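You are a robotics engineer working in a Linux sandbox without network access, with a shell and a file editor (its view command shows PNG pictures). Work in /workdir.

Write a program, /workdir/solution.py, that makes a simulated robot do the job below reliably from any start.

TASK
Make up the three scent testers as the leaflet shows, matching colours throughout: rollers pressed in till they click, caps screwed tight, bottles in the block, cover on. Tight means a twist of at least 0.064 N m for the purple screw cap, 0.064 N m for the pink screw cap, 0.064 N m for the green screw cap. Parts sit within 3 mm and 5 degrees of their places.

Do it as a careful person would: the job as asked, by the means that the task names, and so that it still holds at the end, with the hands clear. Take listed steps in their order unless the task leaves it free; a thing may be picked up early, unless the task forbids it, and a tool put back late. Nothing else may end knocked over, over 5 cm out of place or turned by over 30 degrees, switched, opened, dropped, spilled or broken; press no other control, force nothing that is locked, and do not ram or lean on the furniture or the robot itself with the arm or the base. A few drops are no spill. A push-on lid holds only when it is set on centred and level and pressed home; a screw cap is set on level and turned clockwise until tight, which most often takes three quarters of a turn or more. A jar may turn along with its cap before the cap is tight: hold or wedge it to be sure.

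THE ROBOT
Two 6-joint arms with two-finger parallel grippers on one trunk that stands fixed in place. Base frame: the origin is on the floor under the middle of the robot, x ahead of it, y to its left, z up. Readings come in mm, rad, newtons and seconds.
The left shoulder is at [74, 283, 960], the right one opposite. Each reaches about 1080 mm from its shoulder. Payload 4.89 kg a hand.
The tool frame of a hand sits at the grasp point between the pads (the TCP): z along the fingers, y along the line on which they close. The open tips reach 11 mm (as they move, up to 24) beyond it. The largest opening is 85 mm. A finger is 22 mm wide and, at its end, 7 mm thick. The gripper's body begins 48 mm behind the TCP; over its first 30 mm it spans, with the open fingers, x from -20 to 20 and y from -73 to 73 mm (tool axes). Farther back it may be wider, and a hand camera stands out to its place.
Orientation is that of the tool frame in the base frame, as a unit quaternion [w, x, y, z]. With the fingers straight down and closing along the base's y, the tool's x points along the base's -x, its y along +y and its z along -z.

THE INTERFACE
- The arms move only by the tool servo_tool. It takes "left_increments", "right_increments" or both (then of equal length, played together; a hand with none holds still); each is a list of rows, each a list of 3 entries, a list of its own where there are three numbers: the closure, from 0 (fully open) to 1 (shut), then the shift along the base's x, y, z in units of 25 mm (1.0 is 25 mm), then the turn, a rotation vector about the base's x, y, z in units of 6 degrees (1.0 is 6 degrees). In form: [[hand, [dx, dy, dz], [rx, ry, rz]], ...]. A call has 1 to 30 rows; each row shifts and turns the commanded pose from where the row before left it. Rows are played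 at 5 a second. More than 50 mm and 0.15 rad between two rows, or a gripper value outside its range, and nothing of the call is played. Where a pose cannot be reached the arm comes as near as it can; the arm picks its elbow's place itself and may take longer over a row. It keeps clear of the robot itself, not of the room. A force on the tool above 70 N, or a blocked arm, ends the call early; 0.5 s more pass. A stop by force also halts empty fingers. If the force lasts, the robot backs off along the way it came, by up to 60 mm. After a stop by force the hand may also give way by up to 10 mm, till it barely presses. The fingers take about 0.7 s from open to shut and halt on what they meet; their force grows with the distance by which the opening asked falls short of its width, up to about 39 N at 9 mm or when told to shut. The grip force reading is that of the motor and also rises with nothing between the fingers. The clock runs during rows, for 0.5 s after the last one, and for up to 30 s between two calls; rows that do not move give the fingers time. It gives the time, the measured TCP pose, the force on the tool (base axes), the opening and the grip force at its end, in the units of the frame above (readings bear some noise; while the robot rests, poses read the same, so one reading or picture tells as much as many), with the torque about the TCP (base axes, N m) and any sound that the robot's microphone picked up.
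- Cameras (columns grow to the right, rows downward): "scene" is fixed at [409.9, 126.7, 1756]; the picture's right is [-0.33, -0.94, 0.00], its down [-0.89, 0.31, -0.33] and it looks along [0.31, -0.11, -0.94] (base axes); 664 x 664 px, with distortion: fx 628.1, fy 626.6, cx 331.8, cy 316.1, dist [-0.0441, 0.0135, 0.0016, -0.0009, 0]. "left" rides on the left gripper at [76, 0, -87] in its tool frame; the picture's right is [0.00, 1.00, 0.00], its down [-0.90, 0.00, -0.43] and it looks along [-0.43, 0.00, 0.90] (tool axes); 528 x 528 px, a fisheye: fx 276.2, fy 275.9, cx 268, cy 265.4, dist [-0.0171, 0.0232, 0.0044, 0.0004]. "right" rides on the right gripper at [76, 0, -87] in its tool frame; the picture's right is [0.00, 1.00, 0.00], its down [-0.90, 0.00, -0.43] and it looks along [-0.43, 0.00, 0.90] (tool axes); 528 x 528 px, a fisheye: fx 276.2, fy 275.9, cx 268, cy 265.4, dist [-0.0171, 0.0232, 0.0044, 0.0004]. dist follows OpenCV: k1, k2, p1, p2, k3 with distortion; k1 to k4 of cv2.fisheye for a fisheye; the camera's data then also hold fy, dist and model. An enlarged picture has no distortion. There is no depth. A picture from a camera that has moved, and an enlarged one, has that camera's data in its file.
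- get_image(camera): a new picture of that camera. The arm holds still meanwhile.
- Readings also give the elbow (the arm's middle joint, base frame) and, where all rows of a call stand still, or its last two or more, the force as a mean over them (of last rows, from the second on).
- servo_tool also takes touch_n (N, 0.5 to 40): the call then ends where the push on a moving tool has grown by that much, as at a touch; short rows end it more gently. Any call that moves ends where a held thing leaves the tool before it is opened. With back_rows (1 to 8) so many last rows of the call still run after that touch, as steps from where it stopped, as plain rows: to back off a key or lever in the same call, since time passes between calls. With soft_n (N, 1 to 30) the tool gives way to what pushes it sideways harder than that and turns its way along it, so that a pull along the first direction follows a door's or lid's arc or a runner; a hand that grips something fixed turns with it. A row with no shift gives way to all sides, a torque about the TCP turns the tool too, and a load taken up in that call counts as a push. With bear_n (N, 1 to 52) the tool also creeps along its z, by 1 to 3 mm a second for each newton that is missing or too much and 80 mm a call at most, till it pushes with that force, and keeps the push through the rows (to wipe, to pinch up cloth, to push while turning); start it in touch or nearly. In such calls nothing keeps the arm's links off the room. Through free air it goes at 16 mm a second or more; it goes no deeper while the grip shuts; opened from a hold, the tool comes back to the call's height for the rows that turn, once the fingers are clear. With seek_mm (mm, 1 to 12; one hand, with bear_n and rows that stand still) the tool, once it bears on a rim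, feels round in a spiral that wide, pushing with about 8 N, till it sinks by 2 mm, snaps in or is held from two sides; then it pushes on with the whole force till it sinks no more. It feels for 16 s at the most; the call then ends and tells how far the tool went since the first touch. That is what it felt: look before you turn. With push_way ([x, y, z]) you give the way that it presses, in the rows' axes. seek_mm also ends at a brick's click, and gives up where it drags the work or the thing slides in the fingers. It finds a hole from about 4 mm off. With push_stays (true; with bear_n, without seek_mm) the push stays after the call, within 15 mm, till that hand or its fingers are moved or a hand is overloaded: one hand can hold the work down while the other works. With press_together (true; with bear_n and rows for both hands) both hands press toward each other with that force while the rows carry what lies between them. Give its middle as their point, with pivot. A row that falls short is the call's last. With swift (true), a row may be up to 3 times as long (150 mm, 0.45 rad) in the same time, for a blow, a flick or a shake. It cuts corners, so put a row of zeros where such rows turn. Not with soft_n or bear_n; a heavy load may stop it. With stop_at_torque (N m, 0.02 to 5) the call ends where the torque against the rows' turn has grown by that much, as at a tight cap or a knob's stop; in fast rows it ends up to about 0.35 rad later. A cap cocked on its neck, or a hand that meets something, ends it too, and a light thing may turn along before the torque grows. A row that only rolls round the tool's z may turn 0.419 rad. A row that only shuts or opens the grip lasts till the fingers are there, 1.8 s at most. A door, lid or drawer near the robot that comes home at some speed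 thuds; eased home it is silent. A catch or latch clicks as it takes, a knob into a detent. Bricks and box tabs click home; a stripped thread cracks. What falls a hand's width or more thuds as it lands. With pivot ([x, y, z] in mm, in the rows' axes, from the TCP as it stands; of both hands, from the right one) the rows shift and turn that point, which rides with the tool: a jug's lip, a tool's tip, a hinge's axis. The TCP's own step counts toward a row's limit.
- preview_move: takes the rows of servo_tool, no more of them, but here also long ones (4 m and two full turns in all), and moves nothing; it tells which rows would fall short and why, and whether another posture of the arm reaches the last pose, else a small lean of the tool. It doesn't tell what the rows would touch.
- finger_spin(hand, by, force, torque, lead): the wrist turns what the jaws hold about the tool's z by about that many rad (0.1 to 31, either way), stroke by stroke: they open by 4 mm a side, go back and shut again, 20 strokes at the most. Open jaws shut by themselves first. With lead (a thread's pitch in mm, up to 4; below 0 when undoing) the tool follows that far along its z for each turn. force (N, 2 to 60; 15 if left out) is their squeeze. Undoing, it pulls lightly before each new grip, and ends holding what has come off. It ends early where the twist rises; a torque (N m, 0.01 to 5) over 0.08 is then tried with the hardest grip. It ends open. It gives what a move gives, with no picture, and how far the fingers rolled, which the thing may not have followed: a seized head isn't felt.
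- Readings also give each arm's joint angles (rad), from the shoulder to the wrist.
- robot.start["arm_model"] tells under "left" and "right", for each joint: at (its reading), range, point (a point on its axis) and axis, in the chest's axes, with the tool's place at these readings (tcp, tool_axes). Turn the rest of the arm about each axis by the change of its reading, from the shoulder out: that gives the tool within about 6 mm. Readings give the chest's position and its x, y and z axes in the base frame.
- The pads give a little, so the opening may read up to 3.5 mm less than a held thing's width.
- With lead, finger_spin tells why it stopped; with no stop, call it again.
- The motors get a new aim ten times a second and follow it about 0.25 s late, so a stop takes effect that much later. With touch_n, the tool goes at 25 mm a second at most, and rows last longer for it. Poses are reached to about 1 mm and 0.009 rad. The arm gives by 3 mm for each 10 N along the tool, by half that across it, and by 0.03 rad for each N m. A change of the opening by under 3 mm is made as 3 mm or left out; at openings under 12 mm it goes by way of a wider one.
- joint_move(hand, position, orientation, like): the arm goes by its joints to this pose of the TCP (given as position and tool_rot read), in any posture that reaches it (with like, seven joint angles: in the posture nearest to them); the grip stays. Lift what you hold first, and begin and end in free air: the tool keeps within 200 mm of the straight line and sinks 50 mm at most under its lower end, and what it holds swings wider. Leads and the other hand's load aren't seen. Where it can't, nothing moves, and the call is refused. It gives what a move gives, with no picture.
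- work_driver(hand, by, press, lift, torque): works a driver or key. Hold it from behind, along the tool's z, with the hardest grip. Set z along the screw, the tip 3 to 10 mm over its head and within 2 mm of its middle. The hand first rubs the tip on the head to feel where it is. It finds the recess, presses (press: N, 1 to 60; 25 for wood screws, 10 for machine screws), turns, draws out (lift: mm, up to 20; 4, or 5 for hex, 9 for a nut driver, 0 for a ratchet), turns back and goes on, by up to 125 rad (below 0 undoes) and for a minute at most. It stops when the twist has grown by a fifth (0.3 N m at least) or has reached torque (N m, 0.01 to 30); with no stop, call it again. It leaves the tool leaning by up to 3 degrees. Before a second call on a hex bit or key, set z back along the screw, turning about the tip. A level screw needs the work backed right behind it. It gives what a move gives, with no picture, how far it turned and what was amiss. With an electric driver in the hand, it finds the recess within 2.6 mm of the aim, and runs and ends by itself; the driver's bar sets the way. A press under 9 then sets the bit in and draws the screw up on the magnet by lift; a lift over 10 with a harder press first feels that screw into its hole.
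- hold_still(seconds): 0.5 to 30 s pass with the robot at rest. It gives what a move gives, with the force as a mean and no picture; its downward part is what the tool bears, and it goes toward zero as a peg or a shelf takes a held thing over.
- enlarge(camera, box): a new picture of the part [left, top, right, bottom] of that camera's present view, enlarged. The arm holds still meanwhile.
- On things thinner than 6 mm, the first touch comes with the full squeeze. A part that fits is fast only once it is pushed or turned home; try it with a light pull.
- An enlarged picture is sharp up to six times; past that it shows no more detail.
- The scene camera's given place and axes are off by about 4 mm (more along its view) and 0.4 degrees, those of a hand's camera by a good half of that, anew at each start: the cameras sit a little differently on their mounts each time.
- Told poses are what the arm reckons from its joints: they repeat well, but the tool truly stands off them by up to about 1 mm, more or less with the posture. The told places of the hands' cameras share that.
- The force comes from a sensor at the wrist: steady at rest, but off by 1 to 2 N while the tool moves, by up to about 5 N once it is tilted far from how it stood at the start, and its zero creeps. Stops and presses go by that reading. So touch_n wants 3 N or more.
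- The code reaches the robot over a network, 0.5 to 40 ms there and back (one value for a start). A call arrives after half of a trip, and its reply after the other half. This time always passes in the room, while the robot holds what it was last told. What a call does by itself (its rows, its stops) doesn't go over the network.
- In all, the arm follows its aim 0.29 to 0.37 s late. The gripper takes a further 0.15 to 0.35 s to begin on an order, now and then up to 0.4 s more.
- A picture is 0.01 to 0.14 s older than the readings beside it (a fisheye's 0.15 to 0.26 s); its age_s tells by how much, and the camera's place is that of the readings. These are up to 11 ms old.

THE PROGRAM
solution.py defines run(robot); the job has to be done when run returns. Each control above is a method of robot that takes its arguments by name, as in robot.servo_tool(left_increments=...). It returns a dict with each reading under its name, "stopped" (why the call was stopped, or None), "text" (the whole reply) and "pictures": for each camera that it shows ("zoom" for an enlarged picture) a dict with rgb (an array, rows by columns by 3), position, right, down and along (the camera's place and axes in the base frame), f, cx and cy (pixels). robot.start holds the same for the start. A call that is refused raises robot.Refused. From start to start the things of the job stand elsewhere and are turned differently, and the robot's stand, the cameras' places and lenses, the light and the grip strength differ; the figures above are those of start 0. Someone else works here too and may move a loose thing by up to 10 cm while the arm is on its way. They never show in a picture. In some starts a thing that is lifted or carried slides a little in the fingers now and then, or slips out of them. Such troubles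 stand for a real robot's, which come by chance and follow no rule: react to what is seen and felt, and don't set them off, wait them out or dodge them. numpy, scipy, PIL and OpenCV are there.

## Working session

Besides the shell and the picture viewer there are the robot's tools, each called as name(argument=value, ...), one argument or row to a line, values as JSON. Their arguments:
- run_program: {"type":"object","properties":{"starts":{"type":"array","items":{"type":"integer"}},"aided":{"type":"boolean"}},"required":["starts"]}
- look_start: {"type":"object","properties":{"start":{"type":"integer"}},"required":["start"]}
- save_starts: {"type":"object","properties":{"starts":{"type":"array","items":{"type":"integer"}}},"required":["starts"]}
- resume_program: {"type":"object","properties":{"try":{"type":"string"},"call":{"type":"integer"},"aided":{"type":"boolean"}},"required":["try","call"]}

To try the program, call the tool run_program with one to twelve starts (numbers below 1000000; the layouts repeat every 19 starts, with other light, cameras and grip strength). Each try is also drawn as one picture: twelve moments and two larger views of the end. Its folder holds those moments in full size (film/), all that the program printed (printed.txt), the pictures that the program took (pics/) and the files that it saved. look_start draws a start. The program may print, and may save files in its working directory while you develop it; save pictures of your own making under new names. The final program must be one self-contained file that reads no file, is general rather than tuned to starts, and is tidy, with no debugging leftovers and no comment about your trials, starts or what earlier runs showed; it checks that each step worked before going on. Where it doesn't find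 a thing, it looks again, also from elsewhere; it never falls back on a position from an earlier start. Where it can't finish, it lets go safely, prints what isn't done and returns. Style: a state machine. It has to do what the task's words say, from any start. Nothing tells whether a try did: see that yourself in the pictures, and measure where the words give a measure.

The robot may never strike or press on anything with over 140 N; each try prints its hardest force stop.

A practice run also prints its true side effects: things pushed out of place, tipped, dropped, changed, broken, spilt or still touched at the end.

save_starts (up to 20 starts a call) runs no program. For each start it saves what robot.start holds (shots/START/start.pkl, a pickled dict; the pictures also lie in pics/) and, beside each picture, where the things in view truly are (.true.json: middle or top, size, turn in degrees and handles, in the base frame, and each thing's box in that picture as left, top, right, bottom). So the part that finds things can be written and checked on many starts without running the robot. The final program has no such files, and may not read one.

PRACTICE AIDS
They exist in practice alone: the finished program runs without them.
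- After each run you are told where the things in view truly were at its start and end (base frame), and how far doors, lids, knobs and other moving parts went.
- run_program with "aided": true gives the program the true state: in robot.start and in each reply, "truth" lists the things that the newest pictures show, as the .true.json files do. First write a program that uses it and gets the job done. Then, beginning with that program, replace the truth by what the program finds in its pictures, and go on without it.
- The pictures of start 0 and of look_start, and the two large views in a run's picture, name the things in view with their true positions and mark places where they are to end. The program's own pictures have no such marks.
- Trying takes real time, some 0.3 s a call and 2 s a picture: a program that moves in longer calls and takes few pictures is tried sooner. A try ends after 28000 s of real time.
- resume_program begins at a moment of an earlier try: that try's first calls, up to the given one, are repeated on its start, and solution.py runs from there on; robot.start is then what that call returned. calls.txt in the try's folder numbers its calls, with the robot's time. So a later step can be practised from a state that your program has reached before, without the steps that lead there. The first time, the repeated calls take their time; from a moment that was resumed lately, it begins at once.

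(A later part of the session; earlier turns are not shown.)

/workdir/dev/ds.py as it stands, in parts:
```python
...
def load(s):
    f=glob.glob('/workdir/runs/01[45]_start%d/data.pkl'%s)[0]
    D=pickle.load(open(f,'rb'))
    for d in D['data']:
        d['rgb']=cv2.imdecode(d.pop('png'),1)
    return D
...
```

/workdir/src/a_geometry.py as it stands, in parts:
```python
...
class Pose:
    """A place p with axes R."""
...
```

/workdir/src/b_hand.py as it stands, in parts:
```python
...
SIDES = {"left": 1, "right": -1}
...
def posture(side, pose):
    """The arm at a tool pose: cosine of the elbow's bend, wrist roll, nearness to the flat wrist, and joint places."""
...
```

```bash
cd /workdir && cat dev/lib0.py && cat dev/ds.py && cat dev/t1.py && cat dev/t4.py && cat dev/t3.py
```

```text
import numpy as np, time, pickle
from scipy.spatial.transform import Rotation as Rot
UP=np.array([0,0,1.]); DOWN0=np.diag([-1.,1,-1])
def unit(v): v=np.asarray(v,float); return v/np.linalg.norm(v)
def rot(v): return Rot.from_rotvec(v).as_matrix()
def rotvec(R): return Rot.from_matrix(R).as_rotvec()
def heading(a): return np.array([np.cos(a),np.sin(a),0.])
def tool(az, lean=0.):
    """camera side (tool x) towards azimuth az; lean>0 raises the camera side (fingers point towards az)"""
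    h=heading(az); z=-np.cos(lean)*UP+np.sin(lean)*h; x=np.cos(lean)*h+np.sin(lean)*UP
    return np.column_stack([x,np.cross(z,x),z])
def swing(z):
    ax=np.cross(-UP,z); s=np.linalg.norm(ax)
    return np.zeros(3) if s<1e-9 else ax/s*np.arctan2(s,-z[2])
def split(R):
    s=swing(R[:,2]); x=rot(-s)@R[:,0]; return s,np.arctan2(x[1],x[0])
def ik(hand,p,R):
    sg=1 if hand=='left' else -1
    b=np.array([60,420*sg,960.]); z=R[:,2]; w=p-242*z-b
    d=np.hypot(w[0],w[1]); az=np.arctan2(w[1],w[0])+sg*np.arcsin(134/d)
    er=heading(az); el=np.cross(UP,er); a=unit(np.cross(z,el)); u=w-100*a
    r,h=u@er,u[2]; c=(r*r+h*h-425**2-392**2)/(2*425*392)
    roll=np.arctan2(np.cross(-a,R[:,0])@z,-a@R[:,0])
    return dict(az=az,elbow=np.arccos(np.clip(c,-1,1)),c=c,roll=roll,w1=b+r*er+h*UP,q6=np.arccos(z@el))
def wrap(a): return (a+np.pi)%(2*np.pi)-np.pi
D=np.radians
class Dev:
    def __init__(s,robot):
        s.r=robot; s.last=dict(robot.start); s.grip={h:0. if s.last[h+'_grip_width']>84 else 1. for h in('left','right')}; s.truth={}; s.upd(robot.start); s.log=[]
    def upd(s,r):
        s.last.update(r)
        ex=[l for l in r['text'].split('\n') if not any(l.startswith(k) for k in ('clock','left_','right_','chest','left joints','right joints')) and 'times; it has' not in l and l and l!='taken']
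        if ex: print('   !!',ex)
        for t in r.get('truth') or []: s.truth[t['name']]=t
        return r
    def pose(s,h):
        q=s.last[h+'_tool_rot']; return np.array(s.last[h+'_position'],float),Rot.from_quat([q[1],q[2],q[3],q[0]]).as_matrix()
    def rows(s,h,rows,**kw):
        for i in range(0,len(rows),30):
            r=s.upd(s.r.servo_tool(**{h+'_increments':rows[i:i+30]},**kw))
            if r['stopped']: break
        return r
    def row(s,h,d=(0,0,0),w=(0,0,0)):
        return [float(s.grip[h]),[float(x)/25 for x in d],[float(x)/D(6) for x in w]]
    def go(s,h,p,R=None,step=40,turn=0.14,fix=1,**kw):
        p0,R0=s.pose(h); p=np.asarray(p,float); R=R0 if R is None else R
        s0,a0=split(R0); s1,a1=split(R); da=wrap(a1-a0)
        want=-(ik(h,p,R)['roll']-ik(h,p0,R0)['roll'])
        da+=2*np.pi*np.round((want-da)/(2*np.pi))
        n=int(np.ceil(max(np.linalg.norm(p-p0)/step,(abs(da)+np.linalg.norm(s1-s0))/turn,1)))
        rows=[];Rp=R0
        for i in range(1,n+1):
            Ri=rot(s0+(s1-s0)*i/n)@tool(a0+da*i/n); rows.append(s.row(h,(p-p0)/n,rotvec(Ri@Rp.T))); Rp=Ri
        r=s.rows(h,rows,**kw)
        if fix and not r['stopped'] and not kw:
            for k in range(fix):
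                p1,R1=s.pose(h); e=p-p1; w=rotvec(R@R1.T)
                if np.linalg.norm(e)<0.15 and np.linalg.norm(w)<0.002: break
                if np.linalg.norm(e)>40 or np.linalg.norm(w)>.14: break
                r=s.rows(h,[s.row(h,e,w),s.row(h)])
        return r
    def rel(s,h,d,**kw): return s.go(h,s.pose(h)[0]+np.array(d,float),**kw)
    def jaw(s,h,w):
        s.grip[h]=float(np.clip(1-w/85,0,1)); r=s.rows(h,[s.row(h)]); print('jaw',w,r[h+'_grip_width'],r[h+'_finger_force']); return r
    def show(s,h,tag=''):
        L=s.last; print(tag,L['clock'],L[h+'_position'],'F',L[h+'_force'],'T',L[h+'_ft_torque'],'w',L[h+'_grip_width'],L[h+'_finger_force'])
    def pic(s,cam):
        return s.upd(s.r.get_image(camera=cam))['pictures'][cam]
    def cam(s,h):
        p,R=s.pose(h); return p+R@[76,0,-87], R@np.array([[0,1,0],[-.903,0,-.4295],[-.4295,0,.903]]).T
    def zoom(s,h,P,size=88):
        if h=='scene':
            c=s.r.start['pictures'].get('scene') or s.scene; v=np.array([c['right'],c['down'],c['along']])@(np.array(P)-c['position']); u=np.array([c['cx'],c['cy']])+c['f']*v[:2]/v[2]; N=664
        else:
            c,Rc=s.cam(h); v=Rc.T@(np.array(P)-c); th=np.arctan2(np.hypot(*v[:2]),v[2]); u=np.array([268,265.4])+276*th*v[:2]/np.hypot(*v[:2]); N=528
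        u=np.clip(u,size/2,N-size/2)
        return s.upd(s.r.enlarge(camera=h,box=[int(u[0]-size/2),int(u[1]-size/2),int(u[0]+size/2),int(u[1]+size/2)]))['pictures']['zoom']
    def T(s,n): return np.array(s.truth[n]['centre'],float)
    def pt(s,*ns):
        for n in ns: t=s.truth[n]; print('   truth',n,t['centre'],t['yaw'],t['tilt'],t['foot_top_z'])
import pickle, cv2, numpy as np, glob
def load(s):
    f=glob.glob('/workdir/runs/01[45]_start%d/data.pkl'%s)[0]
    D=pickle.load(open(f,'rb'))
    for d in D['data']:
        d['rgb']=cv2.imdecode(d.pop('png'),1)
    return D
def save(f,rgb): cv2.imwrite(f,np.ascontiguousarray(rgb[...,::-1]))
def grid(ims,cols,sz):
    rows=(len(ims)+cols-1)//cols
    M=np.zeros((rows*sz,cols*sz,3),'u1')
    for i,im in enumerate(ims):
        k=sz/max(im.shape[:2]); im=cv2.resize(im,None,fx=k,fy=k,interpolation=cv2.INTER_AREA)
        if im.ndim==2: im=np.dstack([im]*3)
        M[(i//cols)*sz:(i//cols)*sz+im.shape[0],(i%cols)*sz:(i%cols)*sz+im.shape[1]]=im[:sz,:sz]
    return M
from scipy.spatial.transform import Rotation as Rot
MC=np.array([[0,-.9029,-.4299],[1,0,0],[0,-.4299,.9029]])
def load2(s):
    D=load(s)
    for d in D['data']:
        C=Rot.from_matrix(np.column_stack([d['right'],d['down'],d['along']])).as_matrix(); R=C@MC.T
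        d['pose']=(d['pose'][0],R); d['position']=d['pose'][0]+R@[75.7,0,-87.3]; d['right'],d['down'],d['along']=C.T
    return D
import sys,time; sys.path.insert(0,'/workdir/dev')
from ds import load2,save,grid
import pickle
exec(''.join(open('/workdir/src/'+f).read() for f in('a_geometry.py','b_hand.py','c_vision.py')))
np.set_printoptions(precision=2,suppress=True,linewidth=200)
NAMES={'bottle':'%s tester bottle','cap':'%s screw cap','roller':'%s roller'}
def views(s,tag):
    D=load2(s); out=[]
    for h in('left','right'):
        M,share=camera_mount([d for d in D['data'] if d['tag']=='finger' and d['hand']==h])
        if share<.9: print('mount share',s,h,share)
        for d in D['data']:
            if d['hand']==h and d['tag']==tag:
                T=Pose(*d['pose']); v=View(d,T@M); v.hand=h
                for lo,hi in hand_boxes(85)[[0,1,2,4,5,6]]: v.hide(T.at(box(*zip(lo,hi))))
                out.append(v)
    return D['truth'],out
def draw(im,v,pieces,col=(0,255,255)):
    for look,P in pieces: cv2.polylines(im,[cv2.convexHull(np.int32(v.project(P)*16))],True,col,1,cv2.LINE_AA,4)
exec(open('/workdir/dev/t1.py').read())
def crop(v,P,mm,k):
    u=v.project(P); r=int(mm*v.f/v.camera.local(P)[2]); x0,y0=(u-r).astype(int)
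    A=np.array([[k,0,-k*x0],[0,k,-k*y0]],float)
    w=View(dict(rgb=cv2.warpAffine(v.rgb,A,(int(2*r*k),)*2,flags=cv2.INTER_CUBIC),f=v.f*k,cx=(v.centre[0]-x0)*k,cy=(v.centre[1]-y0)*k),v.camera)
    w.clear=cv2.warpAffine(v.clear,A,(int(2*r*k),)*2,flags=cv2.INTER_NEAREST); return w
ims=[]; rows=[]
for s in eval(sys.argv[1]):
    T,V=views(s,sys.argv[2])
    for v in V:
        for c in COLOURS:
            for kind in NAMES:
                t=T[NAMES[kind]%c]; P=np.array(t['centre']); u=v.project(P)
                if u.min()<40 or u.max()>490 or not v.shows(P): continue
                w=crop(v,P,55,2.5*v.camera.local(P)[2]/v.f); bl=[w.on_level(b,763) for b in w.blobs(c,40)]; bl=[b for b in bl if np.hypot(*(b-P)[:2])<25]
                if not bl: print(s,c,kind,'no blob'); continue
                t0=time.time(); th,area,sh=identify(w,c,min(bl,key=lambda b:np.hypot(*(b-P)[:2])))
                e=th.middle-P; ey=wrap(bearing(th.pose.R[:,2])-t['yaw']*DEG)/DEG if th.lying else 0
                if kind=='cap': ey=(ey+90)%180-90
                ok=th.kind==kind and th.lying==(kind!='bottle') and abs(ey)<25 and np.hypot(*e[:2])<4
                rows.append((kind,ok,*e[:2],ey,area,sh[c],sh['pale'],sh['glass'],time.time()-t0))
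                if not ok:
                    print(s,c,kind,'->',th,th.lying,e,round(ey),round(area),{k:round(x,2) for k,x in sh.items()}); im=w.rgb.copy(); draw(im,w,th.pieces()); ims.append(im)
for kind in NAMES:
    r=np.array([x[1:] for x in rows if x[0]==kind],float); g=r[r[:,0]>0]; print(kind,len(r),len(g),'sd',g[:,1:4].std(0),'area',np.percentile(g[:,4],[2,50]),'shares',np.percentile(g[:,5:8],[2,50],axis=0).T.ravel(),'t',r[:,-1].mean().round(2))
if ims: save('/tmp/a.png',grid(ims[:40],8,230))
exec(open('/workdir/dev/t1.py').read())
ims=[]
for s in range(19):
    T,V=views(s,'surveyzoom'); t0=time.time(); r=find_limits(V); k=np.array(T['roller rack']['centre']); L=T['leaflet']
    print(s,k,r and (r[0]-k[0],r[1].local(L['centre']),bearing(r[1].R[:,0])/DEG-90-L['yaw']),time.time()-t0)
```

View /workdir/start0/pics/000_scene.png

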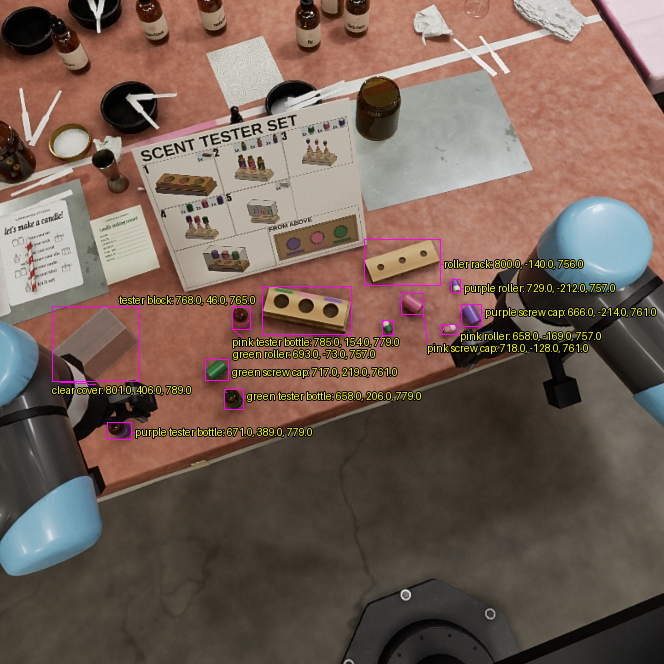

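```bash
cd /workdir && for i in 2 3 4 5 6 7 8 9 10 12; do echo "## e$i"; cat dev/e$i.py; done; ls runs; cat runs/014_start0/calls.txt | head -40
```

```text
## e2
def run(robot):
    d=Dev(robot); h='left'
    d.go(h,[700,206,880],tool(np.pi))
    for i in range(4):
        d.rows(h,[d.row(h,(0.2,0.2,0))]); d.show(h,'small')
    for i in range(3):
        d.rows(h,[d.row(h)]); d.show(h,'still')
    C=d.T('tester block'); ax=heading(D(59))
    for name,k in (('green',1),('pink',0),('purple',-1)):
        B=d.T(name+' tester bottle'); d.jaw(h,35)
        R=tool(D(149+90))
        d.go(h,[B[0],B[1],900],R)
        d.go(h,[B[0],B[1],818]); d.jaw(h,0); d.show(h,'grip')
        d.rel(h,[0,0,60]); d.zoom(h,d.pose(h)[0]-[0,0,30],130); d.pt(name+' tester bottle')
        H=C+42*k*ax
        d.go(h,[H[0],H[1],885]); d.go(h,[H[0],H[1],853]); d.zoom(h,[H[0],H[1],790],130)
        r=d.go(h,[H[0],H[1],815],step=2,touch_n=4); d.show(h,'down'); print(r['text'][:300])
        d.jaw(h,28); d.rel(h,[0,0,40]); d.zoom(h,[H[0],H[1],790],130); d.pt(name+' tester bottle','tester block')
        d.rel(h,[0,0,40])
    d.go(h,[600,350,1000],tool(np.pi))
    h='right'
    P=d.T('green roller'); az=D(d.truth['green roller']['yaw']); n=heading(az)
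    d.jaw(h,30)
    R=tool(az,D(-20))
    d.go(h,P+[0,0,120],R)
    d.go(h,P-R[:,2]*40,R); d.zoom(h,P,88)
    # find the table with the finger tips
    Q=P+[0,-40,0]
    d.go(h,Q+[0,0,60],tool(az)); 
    for w in (30,15,0):
        d.jaw(h,w); d.go(h,Q+[0,0,25]); d.go(h,Q+[0,0,5],step=0.6,touch_n=3); d.show(h,'table %d'%w); d.rows(h,[d.row(h)]*3); d.show(h,'table %d'%w); d.rel(h,[0,0,10])
    d.rel(h,[0,0,60])
## e3
def run(robot):
    d=Dev(robot); h='right'
    d.pic('right'); d.pic('scene')
    for name,az2 in (('green',110),):
        P=d.T(name+' roller'); az=D(d.truth[name+' roller']['yaw']); n=heading(az)
        d.jaw(h,28); al=D(20); L=24.3
        R=tool(az,-al)
        G=P+n*(-3.5+11*np.cos(al)+L*np.sin(al)); G[2]=751+11*np.sin(al)+L*np.cos(al)
        d.go(h,G+[0,0,120],R)
        # side-on views of the roller
        d.go(h,P+[0,0,60]-heading(az+np.pi/2)*76,tool(az+np.pi/2)); d.zoom(h,P,88)
        d.go(h,P+[0,0,45]-heading(az+np.pi/2)*10,tool(az+np.pi/2,D(35))); d.zoom(h,P,88)
        d.rel(h,[0,0,50])
        d.go(h,G+[0,0,80],R)
        d.go(h,G+[0,0,10],R); d.go(h,G,step=3); d.zoom(h,P,88); d.jaw(h,0); d.zoom(h,P,88); d.show(h,'grip')
        p0,R0=d.pose(h); loc=R0.T@(P+[0,0,0.3]-p0); print('loc',loc)
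        d.rel(h,[0,0,100]); d.zoom(h,d.pose(h)[0]+R0@loc,88); d.pt(name+' roller')
        B=d.T(name+' tester bottle'); R2=tool(D(az2),D(74))
        Q=np.array([B[0],B[1],816+11.5])-R2@loc
        print(ik(h,Q,R2))
        d.go(h,Q+[0,-100,110],R2); d.go(h,Q+[0,0,60]); d.go(h,Q+[0,0,15]);d.zoom(h,B+[0,0,40],110); d.pt(name+' roller',name+' tester bottle')
        d.go(h,Q+[0,0,3]);d.zoom(h,B+[0,0,35],88); d.pt(name+' roller',name+' tester bottle'); d.show(h)
        d.zoom('scene',B+[0,0,35],200) if 'scene' in robot.start['pictures'] else None
        d.pic('scene')
        for i in range(16):
            r=d.rows(h,[d.row(h,(0,0,-1)),d.row(h),d.row(h)]); d.show(h,'push'); 
            if 'sound' in r['text'] or 'click' in r['text']: print(r['text'])
            if i%4==3: d.zoom(h,B+[0,0,35],88);  d.pt(name+' roller',name+' tester bottle')
            if r[h+'_force'][2]>40: break
        d.jaw(h,30); d.rel(h,[0,0,25]); d.zoom(h,B+[0,0,35],88);  d.pt(name+' roller',name+' tester bottle','tester block')
## e4
def extra(r): 
    return [l for l in r['text'].split('\n') if not any(l.startswith(k) for k in ('clock','left_','right_','chest','left joints','right joints'))]
def run(robot):
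    d=Dev(robot); h='right'; name='green'
    d.pic('right')
    B=np.array([790,82,787.])
    for i in range(16):
        r=d.rows(h,[d.row(h,(0,0,-1.5)),d.row(h),d.row(h)]); d.show(h,'push'); print(extra(r))
        if r[h+'_force'][2]>45 or 'click' in r['text']: print(list(r.keys())); break
    d.rows(h,[d.row(h,(0,0,-1.5)),d.row(h),d.row(h)]); d.show(h,'push')
    d.zoom(h,B+[0,0,35],88);  d.pt(name+' roller',name+' tester bottle')
    d.rows(h,[d.row(h,(0,0,3))]*4); d.show(h,'back')
    d.jaw(h,30); d.rel(h,[0,0,25]); d.zoom(h,B+[0,0,35],88);  d.pt(name+' roller',name+' tester bottle','tester block')
    d.rel(h,[0,-50,80]); d.go(h,[600,-250,980],tool(np.pi))
    h='left'; d.pic('scene')
    P=d.T(name+' screw cap'); az=D(d.truth[name+' screw cap']['yaw']+180); n=heading(az)
    d.jaw(h,40); al=D(18); L=24.
    R=tool(az,-al)
    G=P+n*(-7+11*np.cos(al)+L*np.sin(al)); G[2]=752+11*np.sin(al)+L*np.cos(al)
    d.go(h,P+[0,0,140]-heading(az-np.pi/2)*76,tool(az-np.pi/2)); d.rel(h,[0,0,-70]); d.zoom(h,P,100)
    d.go(h,P+[0,0,70]-heading(az-np.pi/2+.6)*40,tool(az-np.pi/2+.6)); d.zoom(h,P,100)
    d.go(h,G+[0,0,90],R)
    d.go(h,G+[0,0,10],R); d.go(h,G,step=3); d.zoom(h,P,110); d.jaw(h,0); d.zoom(h,P,110); d.show(h,'grip')
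    p0,R0=d.pose(h); loc=R0.T@(P+[0,0,0.4]-p0); print('loc',loc)
    d.rel(h,[0,0,120]); d.pt(name+' screw cap')
    R2=tool(D(-85),D(72)); Q=np.array([B[0],B[1],832+15.5])-R2@loc
    d.go(h,Q+[-50,50,100],R2); d.go(h,Q+[0,0,40]); d.go(h,Q+[0,0,10]); d.zoom(h,B+[0,0,55],130); d.pt(name+' screw cap',name+' tester bottle')
    d.go(h,Q+[0,0,-8],step=2); d.zoom(h,B+[0,0,45],130); d.pt(name+' screw cap',name+' tester bottle'); d.show(h)
    for i in range(20):
        r=d.rows(h,[d.row(h,(0,0,-1.5)),d.row(h),d.row(h)]); d.show(h,'push'); print(extra(r))
        if r[h+'_force'][2]>6: break
    d.zoom(h,B+[0,0,35],130); d.pt(name+' screw cap',name+' tester bottle')
    d.jaw(h,40); d.rel(h,[0,0,40]); d.zoom(h,B+[0,0,35],130); d.pt(name+' screw cap',name+' tester bottle')
    d.rel(h,[0,0,60]); d.go(h,[B[0],B[1],900],tool(D(149)));d.zoom(h,B+[0,0,35],130); d.pt(name+' screw cap',name+' tester bottle')
## e5
def run(robot):
    d=Dev(robot); h='right'; name='green'
    B=np.array([790,82,787.])
    for i in range(16):
        r=d.rows(h,[d.row(h,(0,0,-1)),d.row(h),d.row(h)]); d.show(h,'push')
    d.pic(h); d.pt(name+' roller',name+' tester bottle')
    d.rows(h,[d.row(h,(0,0,2))]*4); d.show(h,'back')
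    d.rel(h,[0,0,6]); d.show(h,'pull'); d.pic(h); d.pt(name+' roller',name+' tester bottle')
    d.rel(h,[0,0,-6]); d.show(h,'down')
    d.jaw(h,30); d.rel(h,[0,0,60]); d.jaw(h,0)
    d.go(h,[790,82,900],tool(D(180))); d.go(h,[790,82,860]); d.pic(h); d.pt(name+' roller',name+' tester bottle')
    for i in range(16):
        r=d.rows(h,[d.row(h,(0,0,-1.2)),d.row(h),d.row(h)]); d.show(h,'push')
    d.pic(h); d.pt(name+' roller',name+' tester bottle')
    d.rows(h,[d.row(h,(0,0,4))]*8); d.show(h,'back'); d.pic(h); d.pt(name+' roller',name+' tester bottle')
## e6
def run(robot):
    d=Dev(robot); h='right'; name='green'
    B=np.array([790,82,787.])
    for i in range(16):
        r=d.rows(h,[d.row(h,(0,0,-1.5)),d.row(h),d.row(h)]); d.show(h,'push')
        if r[h+'_force'][2]>58: break
    d.pic(h); d.pt(name+' roller',name+' tester bottle')
    d.rows(h,[d.row(h,(0,0,4))]*12); d.show(h,'back'); d.pic(h); d.pt(name+' roller',name+' tester bottle')
    d.jaw(h,26); d.go(h,[790,82,843]); d.jaw(h,0); d.rel(h,[0,0,6]); d.show(h,'pull'); d.zoom(h,B+[0,0,35]); d.pt(name+' roller',name+' tester bottle')
## e7
def run(robot):
    d=Dev(robot); h='left'; name='green'
    d.pic(h)
    B=np.array([791,82,787.])
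    d.jaw(h,34)
    d.go(h,[791,82,890],tool(D(-40))); print(ik(h,*d.pose(h))); d.go(h,[791,82,855]); d.go(h,[791,82,846],step=3)
    d.jaw(h,0); d.rows(h,[d.row(h)]*3); d.show(h,'grip'); print(d.last["left joints allow a turn about the tool's z of"])
    for k in range(2):
      for i in range(8):
        r=d.rows(h,[d.row(h,w=(0,0,-D(10)))]*3+[d.row(h)]*2,bear_n=5); d.show(h,'turn')
        d.zoom(h,B+[0,0,30],130); d.pt(name+' screw cap',name+' tester bottle')
      d.jaw(h,34); d.rel(h,[0,0,40]); d.go(h,d.pose(h)[0],tool(D(-40))); d.rel(h,[0,0,-40]); d.jaw(h,0)
    d.jaw(h,34)
## e8
def run(robot):
    d=Dev(robot); h='left'; name='green'
    B=np.array([791,82,787.])
    def tr():
        d.zoom(h,B+[0,0,30],130); a,b=d.truth[name+' screw cap'],d.truth[name+' tester bottle']; L=d.last
        print('  z %.1f'%L[h+'_position'][2],'F',L[h+'_force'],'Tz',L[h+'_ft_torque'][2],'cap',a['yaw'],a['foot_top_z'],'bottle',b['yaw'],'rel',round(np.degrees(wrap(D(a['yaw']-b['yaw'])))),'tool',round(np.degrees(split(d.pose(h)[1])[1])), 'blk',d.truth['tester block']['yaw'],d.truth['tester block']['centre'])
    for f,n in ((5,6),(15,4),(25,4),(35,3),(45,3)):
        print('bear',f)
        for i in range(n):
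            r=d.rows(h,[d.row(h,w=(0,0,-D(4)))]*3+[d.row(h)]*2,bear_n=f); tr()
    d.jaw(h,34)
## e9
def run(robot):
    d=Dev(robot); h='left'; g='right'; name='green'
    B=np.array([791.5,82.5,787.])
    def tr():
        d.zoom(g,d.pose(h)[0]-[0,0,50],200); a,b=d.truth[name+' screw cap'],d.truth[name+' tester bottle']; L=d.last
        print('  z %.1f'%L[h+'_position'][2],'F',L[h+'_force'],'Tz',L[h+'_ft_torque'][2],L[g+'_ft_torque'][2],'cap',a['yaw'],a['foot_top_z'],'bottle',b['yaw'],b['foot_top_z'],'rel',round(np.degrees(wrap(D(a['yaw']-b['yaw'])))),'tool',round(np.degrees(split(d.pose(h)[1])[1])))
    d.rows(h,[d.row(h,w=(0,0,-D(15)))]*6+[d.row(h)]*2,bear_n=3)
    d.jaw(h,34); d.rel(h,[0,0,4]); d.go(h,[B[0],B[1],845],tool(D(135))); d.jaw(h,0); d.rel(h,[0,0,85]); 
    d.jaw(g,50); R=tool(D(99),D(78)); p=d.pose(h)[0]; G=np.array([p[0],p[1],758+85+20])-R[:,2]*14
    d.go(g,G-heading(D(99))*150+[0,0,60],R); d.go(g,G-heading(D(99))*60); d.pic(g); d.pic(h); d.go(g,G,step=15); d.pic('scene'); print(ik(g,*d.pose(g)))
    d.rows(h,[d.row(h)]*3); d.show(h); d.show(g)
    d.jaw(g,0); d.rows(h,[d.row(h)]*3); d.show(h); d.show(g)
    for i in range(18):
        r=d.rows(h,[d.row(h,w=(0,0,-D(2.5)))]*2+[d.row(h)]*2); tr()
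        if 'heard' in r: break
## e10
def run(robot):
    d=Dev(robot); h='left'; g='right'
    d.pic('scene')
    C=d.T('clear cover'); K=d.T('tester block')
    d.jaw(h,85); R=tool(D(117))
    d.go(h,[C[0],C[1],900],R); d.zoom(h,C,300); d.go(h,[C[0],C[1],828]); d.jaw(h,0); d.show(h)
    d.rel(h,[0,0,110]); d.pic(h); d.pt('clear cover')
    d.go(h,[K[0],K[1],938],tool(D(59))); d.go(h,[K[0],K[1],870]); d.pic(h); d.zoom(h,K+heading(D(59))*70,150); d.pt('clear cover')
    d.go(h,[K[0],K[1],835],step=2,touch_n=4); d.show(h); d.pic(h); d.pt('clear cover')
    for i in range(8):
        r=d.rows(h,[d.row(h,(0,0,-2)),d.row(h),d.row(h)]); d.show(h,'push')
    d.rows(h,[d.row(h,(0,0,4))]*4)
    d.jaw(h,75); d.rel(h,[0,0,40]); d.jaw(h,0); d.rel(h,[0,0,-20]); d.pic(h); d.pt('clear cover')
    for i in range(14):
        r=d.rows(h,[d.row(h,(0,0,-2)),d.row(h),d.row(h)]); d.show(h,'push')
        if r[h+'_force'][2]>45: break
    d.rel(h,[0,0,70]); d.jaw(h,85); d.go(h,[K[0],K[1],920],tool(D(149))); d.zoom(h,K,250); d.pt('clear cover')
    d.go(h,[K[0],K[1],920],tool(D(59))); d.go(h,[K[0],K[1],846]); d.jaw(h,0); d.rel(h,[0,0,8]); d.show(h); d.pic(h); d.pt('clear cover','tester block'); d.rel(h,[0,0,-8]); d.jaw(h,85); d.rel(h,[0,0,100])
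    # pictures of the right hand
    d.go(h,[600,330,1000],tool(D(-90),D(62)))
    for az,w in ((0+15,85),(15,25),(90,25)):
        d.jaw(g,w); d.go(g,[600,-130,930],tool(D(az)+np.pi) if az==15 else tool(D(az)))
        if az==15: d.go(g,[600,-130,930],tool(np.pi))
        d.go(h,[600,280,1000],tool(D(-90),D(80))); d.zoom(h,[600,-130,1020],220)
## e12
import cv2
def run(robot):
    d=Dev(robot); data=[]
    def keep(tag,h,p):
        q=dict(p); q['png']=cv2.imencode('.png',q.pop('rgb'))[1]; q.update(tag=tag,hand=h,pose=d.pose(h),width=d.last[h+'_grip_width']); data.append(q)
    def box(h,b): return d.upd(robot.enlarge(camera=h,box=b))['pictures']['zoom']
    def park(h):
        s=1 if h=='left' else -1; d.go(h,[480,450*s,1050],tool(np.pi),fix=0)
    park('right')
    for h,s in (('left',1),('right',-1)):
        p=d.pose(h)[0]; d.go(h,[p[0],p[1],max(p[2],1030)],fix=0)
        for y in (390,130):
            d.go(h,[825,y*s,1020],tool(np.pi),fix=0); keep('survey',h,d.pic(h)); keep('surveyzoom',h,box(h,[118,20,418,320]))
        K=d.T('tester block'); b=np.array([60,420*s]); v=K[:2]-b; Q=b+v*min(1,845/np.linalg.norm(v))-[15,0]; az=np.arctan2(v[1],v[0])+s*.16+np.pi
        for z,angs in ((960,(0,-110)),(880,(-110,0,110))):
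            for a in angs:
                d.go(h,[Q[0],Q[1],z],tool(az+D(a)),fix=0); keep('block',h,d.zoom(h,K+[0,0,15],230 if z<900 else 170))
        x0=min(v['centre'][0] for n,v in d.truth.items() if 'ro' in n or 'test' in n)
        d.go(h,[x0-20,400*s,950],tool(np.pi),fix=0)
        keep('finger',h,box(h,[110,280,230,400])); keep('finger',h,box(h,[310,280,430,400])); keep('fingers',h,d.pic(h))
        park(h)
    pickle.dump(dict(data=data,truth=d.truth),open('data.pkl','wb'))
002_start0
003_start0
004_start0
005_start0
006_start0
007_start0
008_start0
009_start0
010_start0
011_start0
012_start0
013_start0
014_start0
014_start1
014_start2
014_start3
014_start4
014_start5
014_start6
014_start7
014_start8
014_start9
015_start10
015_start11
015_start12
015_start13
015_start14
015_start15
015_start16
015_start17
015_start18
1 2.4 s servo_tool
2 3.2 s servo_tool
3 5.0 s servo_tool
4 5.0 s get_image
5 5.1 s enlarge
6 7.1 s servo_tool
7 7.1 s get_image
8 7.1 s enlarge
9 8.6 s servo_tool
10 8.6 s enlarge
11 12.0 s servo_tool
12 12.0 s enlarge
13 13.3 s servo_tool
14 13.3 s enlarge
15 16.7 s servo_tool
16 16.7 s enlarge
17 20.1 s servo_tool
18 20.1 s enlarge
19 23.4 s servo_tool
20 23.4 s enlarge
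21 23.4 s enlarge
22 23.4 s get_image
23 25.1 s servo_tool
24 25.9 s servo_tool
25 28.3 s servo_tool
26 28.3 s get_image
27 28.3 s enlarge
28 30.4 s servo_tool
29 30.4 s get_image
30 30.4 s enlarge
31 32.0 s servo_tool
32 32.0 s enlarge
33 35.5 s servo_tool
34 35.5 s enlarge
35 36.5 s servo_tool
36 36.5 s enlarge
37 40.0 s servo_tool
38 40.0 s enlarge
39 43.4 s servo_tool
40 43.4 s enlarge
```

```bash
cd /workdir && python3 - <<'E'
import sys; sys.path.insert(0,'dev')
from ds import *
for s in range(19):
    T=load(s)['truth']
    def f(n): t=T[n]; return '%4d,%4d,%4d'%(t['centre'][0],t['centre'][1],t['yaw'])
    print(s,'blk',f('tester block'),'cov',f('clear cover'),'rack',f('roller rack'),'leaf',f('leaflet'))
    print('   B',' | '.join(f(c+' tester bottle')[:9] for c in('purple','pink','green')),' R',' | '.join(f(c+' roller') for c in('purple','pink','green')),' C',' | '.join(f(c+' screw cap') for c in('purple','pink','green')))
print(T['pink roller']); print(list(T))
E
```

```text
0 blk  768,  46,  59 cov  801, 406, 117 rack  800,-140, -90 leaf  950,  65, -93
   B  671, 389 |  785, 154 |  658, 206  R  729,-212,  -8 |  658,-169,  93 |  693, -73,-172  C  666,-214,   5 |  718,-128,  33 |  717, 219, 112
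1 blk  824,  46,-169 cov  789, 268,-109 rack  900,-190, -90 leaf 1045,  23, -85
   B  760, 145 |  862, 382 |  762,-135  R  803,-124,-172 |  878,-362,  -9 |  848, -98, 167  C  794,-344,-146 |  813,-287, -70 |  881, -45,  37
2 blk  705, -81, -74 cov  835, 223, -94 rack  850,-290, -90 leaf 1011, -74, -86
   B  855, -53 |  844,-167 |  767, 156  R  697,-345,-171 |  805,  -5,  -6 |  799,-187,  -9  C  738,-277,-156 |  743,-392, 111 |  855,-404, -95
3 blk  753,  74, -99 cov  831, 373,  94 rack  850,-140, -90 leaf  984,  60, -90
   B  781, 182 |  837, 134 |  699, 286  R  842, -22, 169 |  851,-249,-153 |  703,-183,  16  C  777,-182, 161 |  786, -86, 102 |  768, 255, -87
4 blk  879, -42,-101 cov  926, 290, -89 rack  900,-240, -90 leaf 1066, -26, -85
   B  713,-170 |  854, 280 |  809, 226  R  818,  78,-160 |  850,-278,  79 |  884,-146, 119  C  771,-316,-135 |  804,-159, -28 |  797, -63, 111
5 blk  688, -32,-123 cov  830, 219, -21 rack  800,-240, -90 leaf  944, -27, -87
   B  697, 225 |  647, 220 |  789, -81  R  673,-297,  73 |  763,-367,-145 |  638,-388, -41  C  670,-217,-117 |  713,-143,-150 |  826,-379,  47
6 blk  889,  61,  93 cov  906, 339,-176 rack  900,-190, -90 leaf 1044,  22, -86
   B  803,  40 |  780, 154 |  748,  38  R  754, -36, -82 |  803, -18, 176 |  807,  95,  -8  C  850, -55,-124 |  768,-157,  19 |  791,-274, 133
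7 blk  795,  -8, -86 cov  768, 360,  91 rack  800,-190, -90 leaf  939,  13, -88
   B  676, 299 |  712, 189 |  667, -80  R  687,-189,-160 |  799, 131, 141 |  733,-201, -77  C  680,-132,  29 |  677,-246,   6 |  720, 112, -17
8 blk  842, 140,  20 cov  832, 469,  13 rack  900, -90, -90 leaf 1035, 128, -91
   B  832, -12 |  784, 283 |  719, 175  R  740,-165,  38 |  851, 301,-150 |  821, -74, 103  C  733,  43,  66 |  831,-129,  35 |  789, 231,  72
9 blk  825, 130,  99 cov  771, 272,  20 rack  850,-240, -90 leaf 1001, -19, -88
   B  748, -22 |  794,  -2 |  858, -51  R  747, -89, -44 |  705,-404, -47 |  679,-231, -95  C  727,-299,-111 |  799, -68,  27 |  712,  51,  47
10 blk  883,  47,  80 cov  896, 309,  26 rack  950,-190, -90 leaf 1098,  27, -88
   B  809, 101 |  807, 197 |  876, 158  R  947, -87, 156 |  820,-131,-174 |  896,-255, 173  C  960,-289, -72 |  804,-193, 141 |  956,  14, -36
11 blk  841, 126, -65 cov  824, 307, -89 rack  900, -90, -90 leaf 1034, 110, -90
   B  748, 209 |  734, 322 |  871, 520  R  877,  14,  71 |  749,-226, 178 |  797, -15,-150  C  836,-105, -27 |  756,-143, -18 |  714,  28, 118
12 blk  753, -33, 176 cov  726, 258, -22 rack  800,-190, -90 leaf  956,  26, -89
   B  671,  51 |  794, 127 |  683, 173  R  794,-314, -10 |  835,-226,-122 |  647, -12,-118  C  669,-237,-177 |  649,-128,-104 |  740,  67, -91
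13 blk  805, 137, -80 cov  801, 363, -51 rack  850, -90, -90 leaf  984, 110, -90
   B  696, 129 |  737, 248 |  670, 260  R  723,  62,-174 |  738, 113,-100 |  780,-164,   5  C  736,  13,  -6 |  873,-205, 121 |  746,-269, -67
14 blk  824, -66, 108 cov  825, 120,-123 rack  850,-290, -90 leaf  996, -87, -89
   B  733, 116 |  842, 261 |  740, 260  R  691,-176,  95 |  702,-108,  14 |  680,-303,  87  C  770,-275,  47 |  734,-439, 179 |  731,-359, -57
15 blk  795,  24, 172 cov  872, 302, 117 rack  900,-140, -90 leaf 1034,  60, -90
   B  829, 117 |  771, 291 |  744, -57  R  763,-162,-109 |  785, 225,  14 |  845,-137, 130  C  811,-205,  55 |  899, -39,  -1 |  836, -65,  89
16 blk  695,  33,  39 cov  697, 365, -98 rack  750,-140, -90 leaf  884,  60, -90
   B  630, 136 |  668, 255 |  587, -13  R  599, -67, 143 |  801,-185,  21 |  589,-165,-137  C  736, 173,-126 |  640,-135, -32 |  700,-244,  82
17 blk  800, -72, -94 cov  801, 259,-121 rack  800,-240, -90 leaf  955, -21, -89
   B  660,   1 |  647, 292 |  744,-232  R  712,-103, -25 |  718,  13, -89 |  752,-395, -30  C  701,-388,  52 |  658,-150, 141 |  738,-183,   5
18 blk  728,  83, -56 cov  845, 217, -91 rack  850,-140, -90 leaf 1003,  77, -86
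   B  743, 198 |  776, 268 |  835,  95  R  832,  -1,  74 |  696, -74,  97 |  833,-240,  41  C  724,-208, 132 |  740, -68, -57 |  789,-293, 149
{'name': 'pink roller', 'centre': [696.0, -74.0, 757.0], 'size': [15.0, 15.0, 23.0], 'yaw': 97.0, 'tilt': 94, 'foot_top_z': [749.0, 766.0]}
['tester block', 'purple tester bottle', 'pink tester bottle', 'green tester bottle', 'clear cover', 'purple roller', 'purple screw cap', 'pink roller', 'pink screw cap', 'green roller', 'green screw cap', 'record card', 'paper straw', 'instruction card', 'scent menu', 'metal sheet', 'leaflet', 'roller rack', 'spray button', 'spray head', 'candle jar']
```

```bash
cd /workdir && python3 - <<'E'
import pickle
exec(''.join(open('/workdir/src/'+f).read() for f in('a_geometry.py','b_hand.py')))
np.set_printoptions(precision=2,suppress=True,linewidth=200)
S=pickle.load(open('shots/0/start.pkl','rb'))
print([k for k in S])
for k,v in S['arm_model'].items():
    print(k, v if not isinstance(v,dict) else '')
    if isinstance(v,dict):
        for kk,vv in v.items():
            if isinstance(vv,list) and isinstance(vv[0],dict):
                for j in vv: print('   ',j)
            else: print('  ',kk,vv)
print(S['text'])
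for s in range(0,19,3):
    S=pickle.load(open('shots/%d/start.pkl'%s,'rb'))
    for h,sg in SIDES.items():
        P=Pose(S[h+'_position'],Rotation.from_quat(np.roll(S[h+'_tool_rot'],-1)).as_matrix()); st=posture(sg,P)
        print(s,h,P.p,S[h+'_joint angles'],'elbow',np.arccos(st.stretch).round(3),'roll',st.roll.round(3),st.joints[-1],S[h+'_elbow'],S['chest position'])
E
grep -h -m6 '!!' runs/00[5-9]*/printed.txt runs/01[0-3]*/printed.txt | sort | uniq -c | sort -rn | head -20 | cut -c1-400
```

```text
['stopped', 'text', 'clock', 'left_position', 'left_tool_rot', 'left_force', 'left_ft_torque', 'left_grip_width', 'left_finger_force', 'left_joint angles', 'left_elbow', 'right_position', 'right_tool_rot', 'right_force', 'right_ft_torque', 'right_grip_width', 'right_finger_force', 'right_joint angles', 'right_elbow', 'chest position', 'chest axes', 'pictures', 'arm_model']
left 
   at [-0.10123, 0.17558, 0.0, 1.71391, 1.88949, 1.57097, -0.10123]
   range [[-2.96706, 2.96706], [-1.65806, 1.95477], [0.0, 0.0], [0.03491, 2.86234], [-1.15192, 4.76475], [-2.96706, 2.96706], [-3.05433, 3.05433]]
   point [[60.0, 420.0, 0.0], [73.9, 282.7, 0.0], [73.9, 282.7, 0.0], [134.6, 420.5, 418.5], [504.9, 458.2, 295.6], [517.8, 331.8, 295.6], [617.3, 341.9, 195.6]]
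   axis [[0.0, 0.0, -1.0], [-0.101, 0.9949, 0.0], [0.0, 0.0, 0.0], [-0.101, 0.9949, 0.0], [0.101, -0.9949, 0.0], [0.9949, 0.101, 0.0], [0.0, -0.0001, 1.0]]
   slides [False, False, False, False, False, False, False]
   tcp [617.3, 341.9, 53.6]
   tool_axes [[-1.0, 0.0001, 0.0], [0.0001, 1.0, 0.0001], [0.0, 0.0001, -1.0]]
right 
   at [0.28798, 0.14696, 0.0, 1.65213, 1.80031, 1.5708, 0.28955]
   range [[-2.96706, 2.96706], [-1.65806, 1.95477], [0.0, 0.0], [0.03491, 2.86234], [-1.15192, 4.76475], [-2.96706, 2.96706], [-3.05433, 3.05433]]
   point [[60.0, -420.0, 0.0], [20.8, -287.7, 0.0], [20.8, -287.7, 0.0], [117.7, -395.6, 420.4], [483.8, -287.1, 331.7], [447.7, -165.4, 331.7], [543.7, -136.9, 231.8]]
   axis [[0.0, 0.0, 1.0], [-0.2841, 0.9588, 0.0], [0.0, 0.0, 0.0], [-0.2841, 0.9588, 0.0], [0.2841, -0.9588, 0.0], [-0.9588, -0.2841, -0.0013], [0.0012, 0.0004, -1.0]]
   slides [False, False, False, False, False, False, False]
   tcp [543.9, -136.9, 89.8]
   tool_axes [[-1.0, 0.0015, -0.0012], [0.0015, 1.0, 0.0004], [0.0012, 0.0004, -1.0]]
clock: 0.0
left_position: [617.3, 341.9, 1013.5]
left_tool_rot: [0.0, 0.0, 1.0, 0.0]
left_force: [0.0, 0.0, 0.0]
left_ft_torque: [0.0, 0.0, 0.0]
left_grip_width: 85.3
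left_finger_force: 0.1
left_joint angles: [-0.101, 0.176, 0.0, 1.714, 1.89, 1.571, -0.101]
left_elbow: [134.8, 421.1, 1378.1]
right_position: [543.7, -136.9, 1049.7]
right_tool_rot: [0.001, 0.001, 1.0, 0.0]
right_force: [0.0, 0.0, 0.0]
right_ft_torque: [0.0, 0.0, 0.0]
right_grip_width: 85.3
right_finger_force: 0.0
right_joint angles: [0.288, 0.147, 0.0, 1.653, 1.799, 1.571, 0.29]
right_elbow: [118.0, -395.9, 1380.2]
chest position: [-0.1, 0.0, 960.0]
chest axes: [[1.0, -0.0002, 0.0], [0.0002, 1.0, 0.0], [0.0, 0.0, 1.0]]
0 left [ 617.3  341.9 1013.5] [-0.101, 0.176, 0.0, 1.714, 1.89, 1.571, -0.101] elbow 1.714 roll 0.101 [ 133.96  427.51 1378.45] [134.8, 421.1, 1378.1] [-0.1, 0.0, 960.0]
0 right [ 543.7 -136.9 1049.7] [0.288, 0.147, 0.0, 1.653, 1.799, 1.571, 0.29] elbow 1.653 roll 0.29 [ 119.44 -402.37 1380.45] [118.0, -395.9, 1380.2] [-0.1, 0.0, 960.0]
3 left [ 556.8  250.  1058.5] [0.072, 0.058, 0.0, 1.728, 1.787, 1.573, 0.073] elbow 1.727 roll -0.075 [  84.84  418.19 1384.27] [84.0, 411.1, 1384.0] [-0.0, 0.1, 959.9]
3 right [ 641.4 -161.2 1045. ] [0.208, 0.33, 0.0, 1.435, 1.763, 1.571, 0.208] elbow 1.435 roll 0.207 [ 194.48 -391.81 1362.17] [193.0, -385.0, 1361.9] [-0.0, 0.1, 959.9]
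6 left [ 640.8  331.5 1029.4] [-0.079, 0.222, 0.0, 1.614, 1.838, 1.571, -0.079] elbow 1.614 roll 0.079 [ 153.53  427.39 1374.51] [154.0, 420.1, 1374.9] [-0.0, -0.1, 960.0]
6 right [ 640.4 -266.3 1015.1] [0.033, 0.262, 0.0, 1.602, 1.864, 1.571, 0.035] elbow 1.602 roll 0.036 [ 169.96 -416.28 1370.51] [170.1, -408.9, 1371.2] [-0.0, -0.1, 960.0]
9 left [ 541.4  260.3 1015.7] [0.052, 0.044, 0.0, 1.857, 1.901, 1.571, 0.052] elbow 1.857 roll -0.053 [  78.26  419.03 1384.61] [77.9, 412.0, 1384.9] [-0.1, -0.0, 960.0]
9 right [ 520.4 -207.7 1057.7] [0.164, 0.016, 0.0, 1.775, 1.791, 1.571, 0.166] elbow 1.775 roll 0.165 [  66.26 -418.96 1384.95] [64.7, -412.1, 1385.0] [-0.1, -0.0, 960.0]
12 left [ 522.3  202.3 1032.3] [0.173, 0.04, 0.0, 1.815, 1.854, 1.569, 0.169] elbow 1.815 roll -0.168 [  76.9   417.04 1384.65] [76.1, 409.9, 1385.0] [0.0, -0.0, 959.8]
12 right [ 675.2 -279.6 1009.6] [0.01, 0.337, 0.0, 1.518, 1.855, 1.573, 0.01] elbow 1.517 roll 0.011 [ 200.35 -418.43 1361.15] [200.1, -411.2, 1360.7] [0.0, -0.0, 959.8]
15 left [ 587.   226.2 1053.9] [0.11, 0.147, 0.0, 1.641, 1.787, 1.571, 0.112] elbow 1.64 roll -0.111 [ 122.11  413.05 1380.38] [121.1, 405.9, 1379.9] [-0.0, -0.1, 960.2]
15 right [ 535.8 -165.7  997.5] [0.241, 0.134, 0.0, 1.806, 1.943, 1.571, 0.241] elbow 1.807 roll 0.24 [ 115.1  -406.51 1381.2 ] [114.1, -400.0, 1381.0] [-0.0, -0.1, 960.2]
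18 left [ 621.8  300.9 1024.5] [-0.026, 0.195, 0.0, 1.662, 1.857, 1.571, -0.028] elbow 1.662 roll 0.027 [ 142.29  422.19 1376.95] [142.0, 415.0, 1377.1] [-0.0, -0.0, 960.0]
18 right [ 530.4 -274.7 1058.8] [0.024, -0.021, 0.0, 1.808, 1.787, 1.571, 0.024] elbow 1.809 roll 0.024 [  50.87 -420.22 1384.9 ] [50.9, -413.0, 1385.1] [-0.0, -0.0, 960.0]
      6    !! ['taken']
      1    !! ['heard: snap']
      1    !! ["stopped in row 11 (left hand): the force on the tool changed by as much as was asked; the commanded pose now lies on the row's line, as far along as the tool got"]
```

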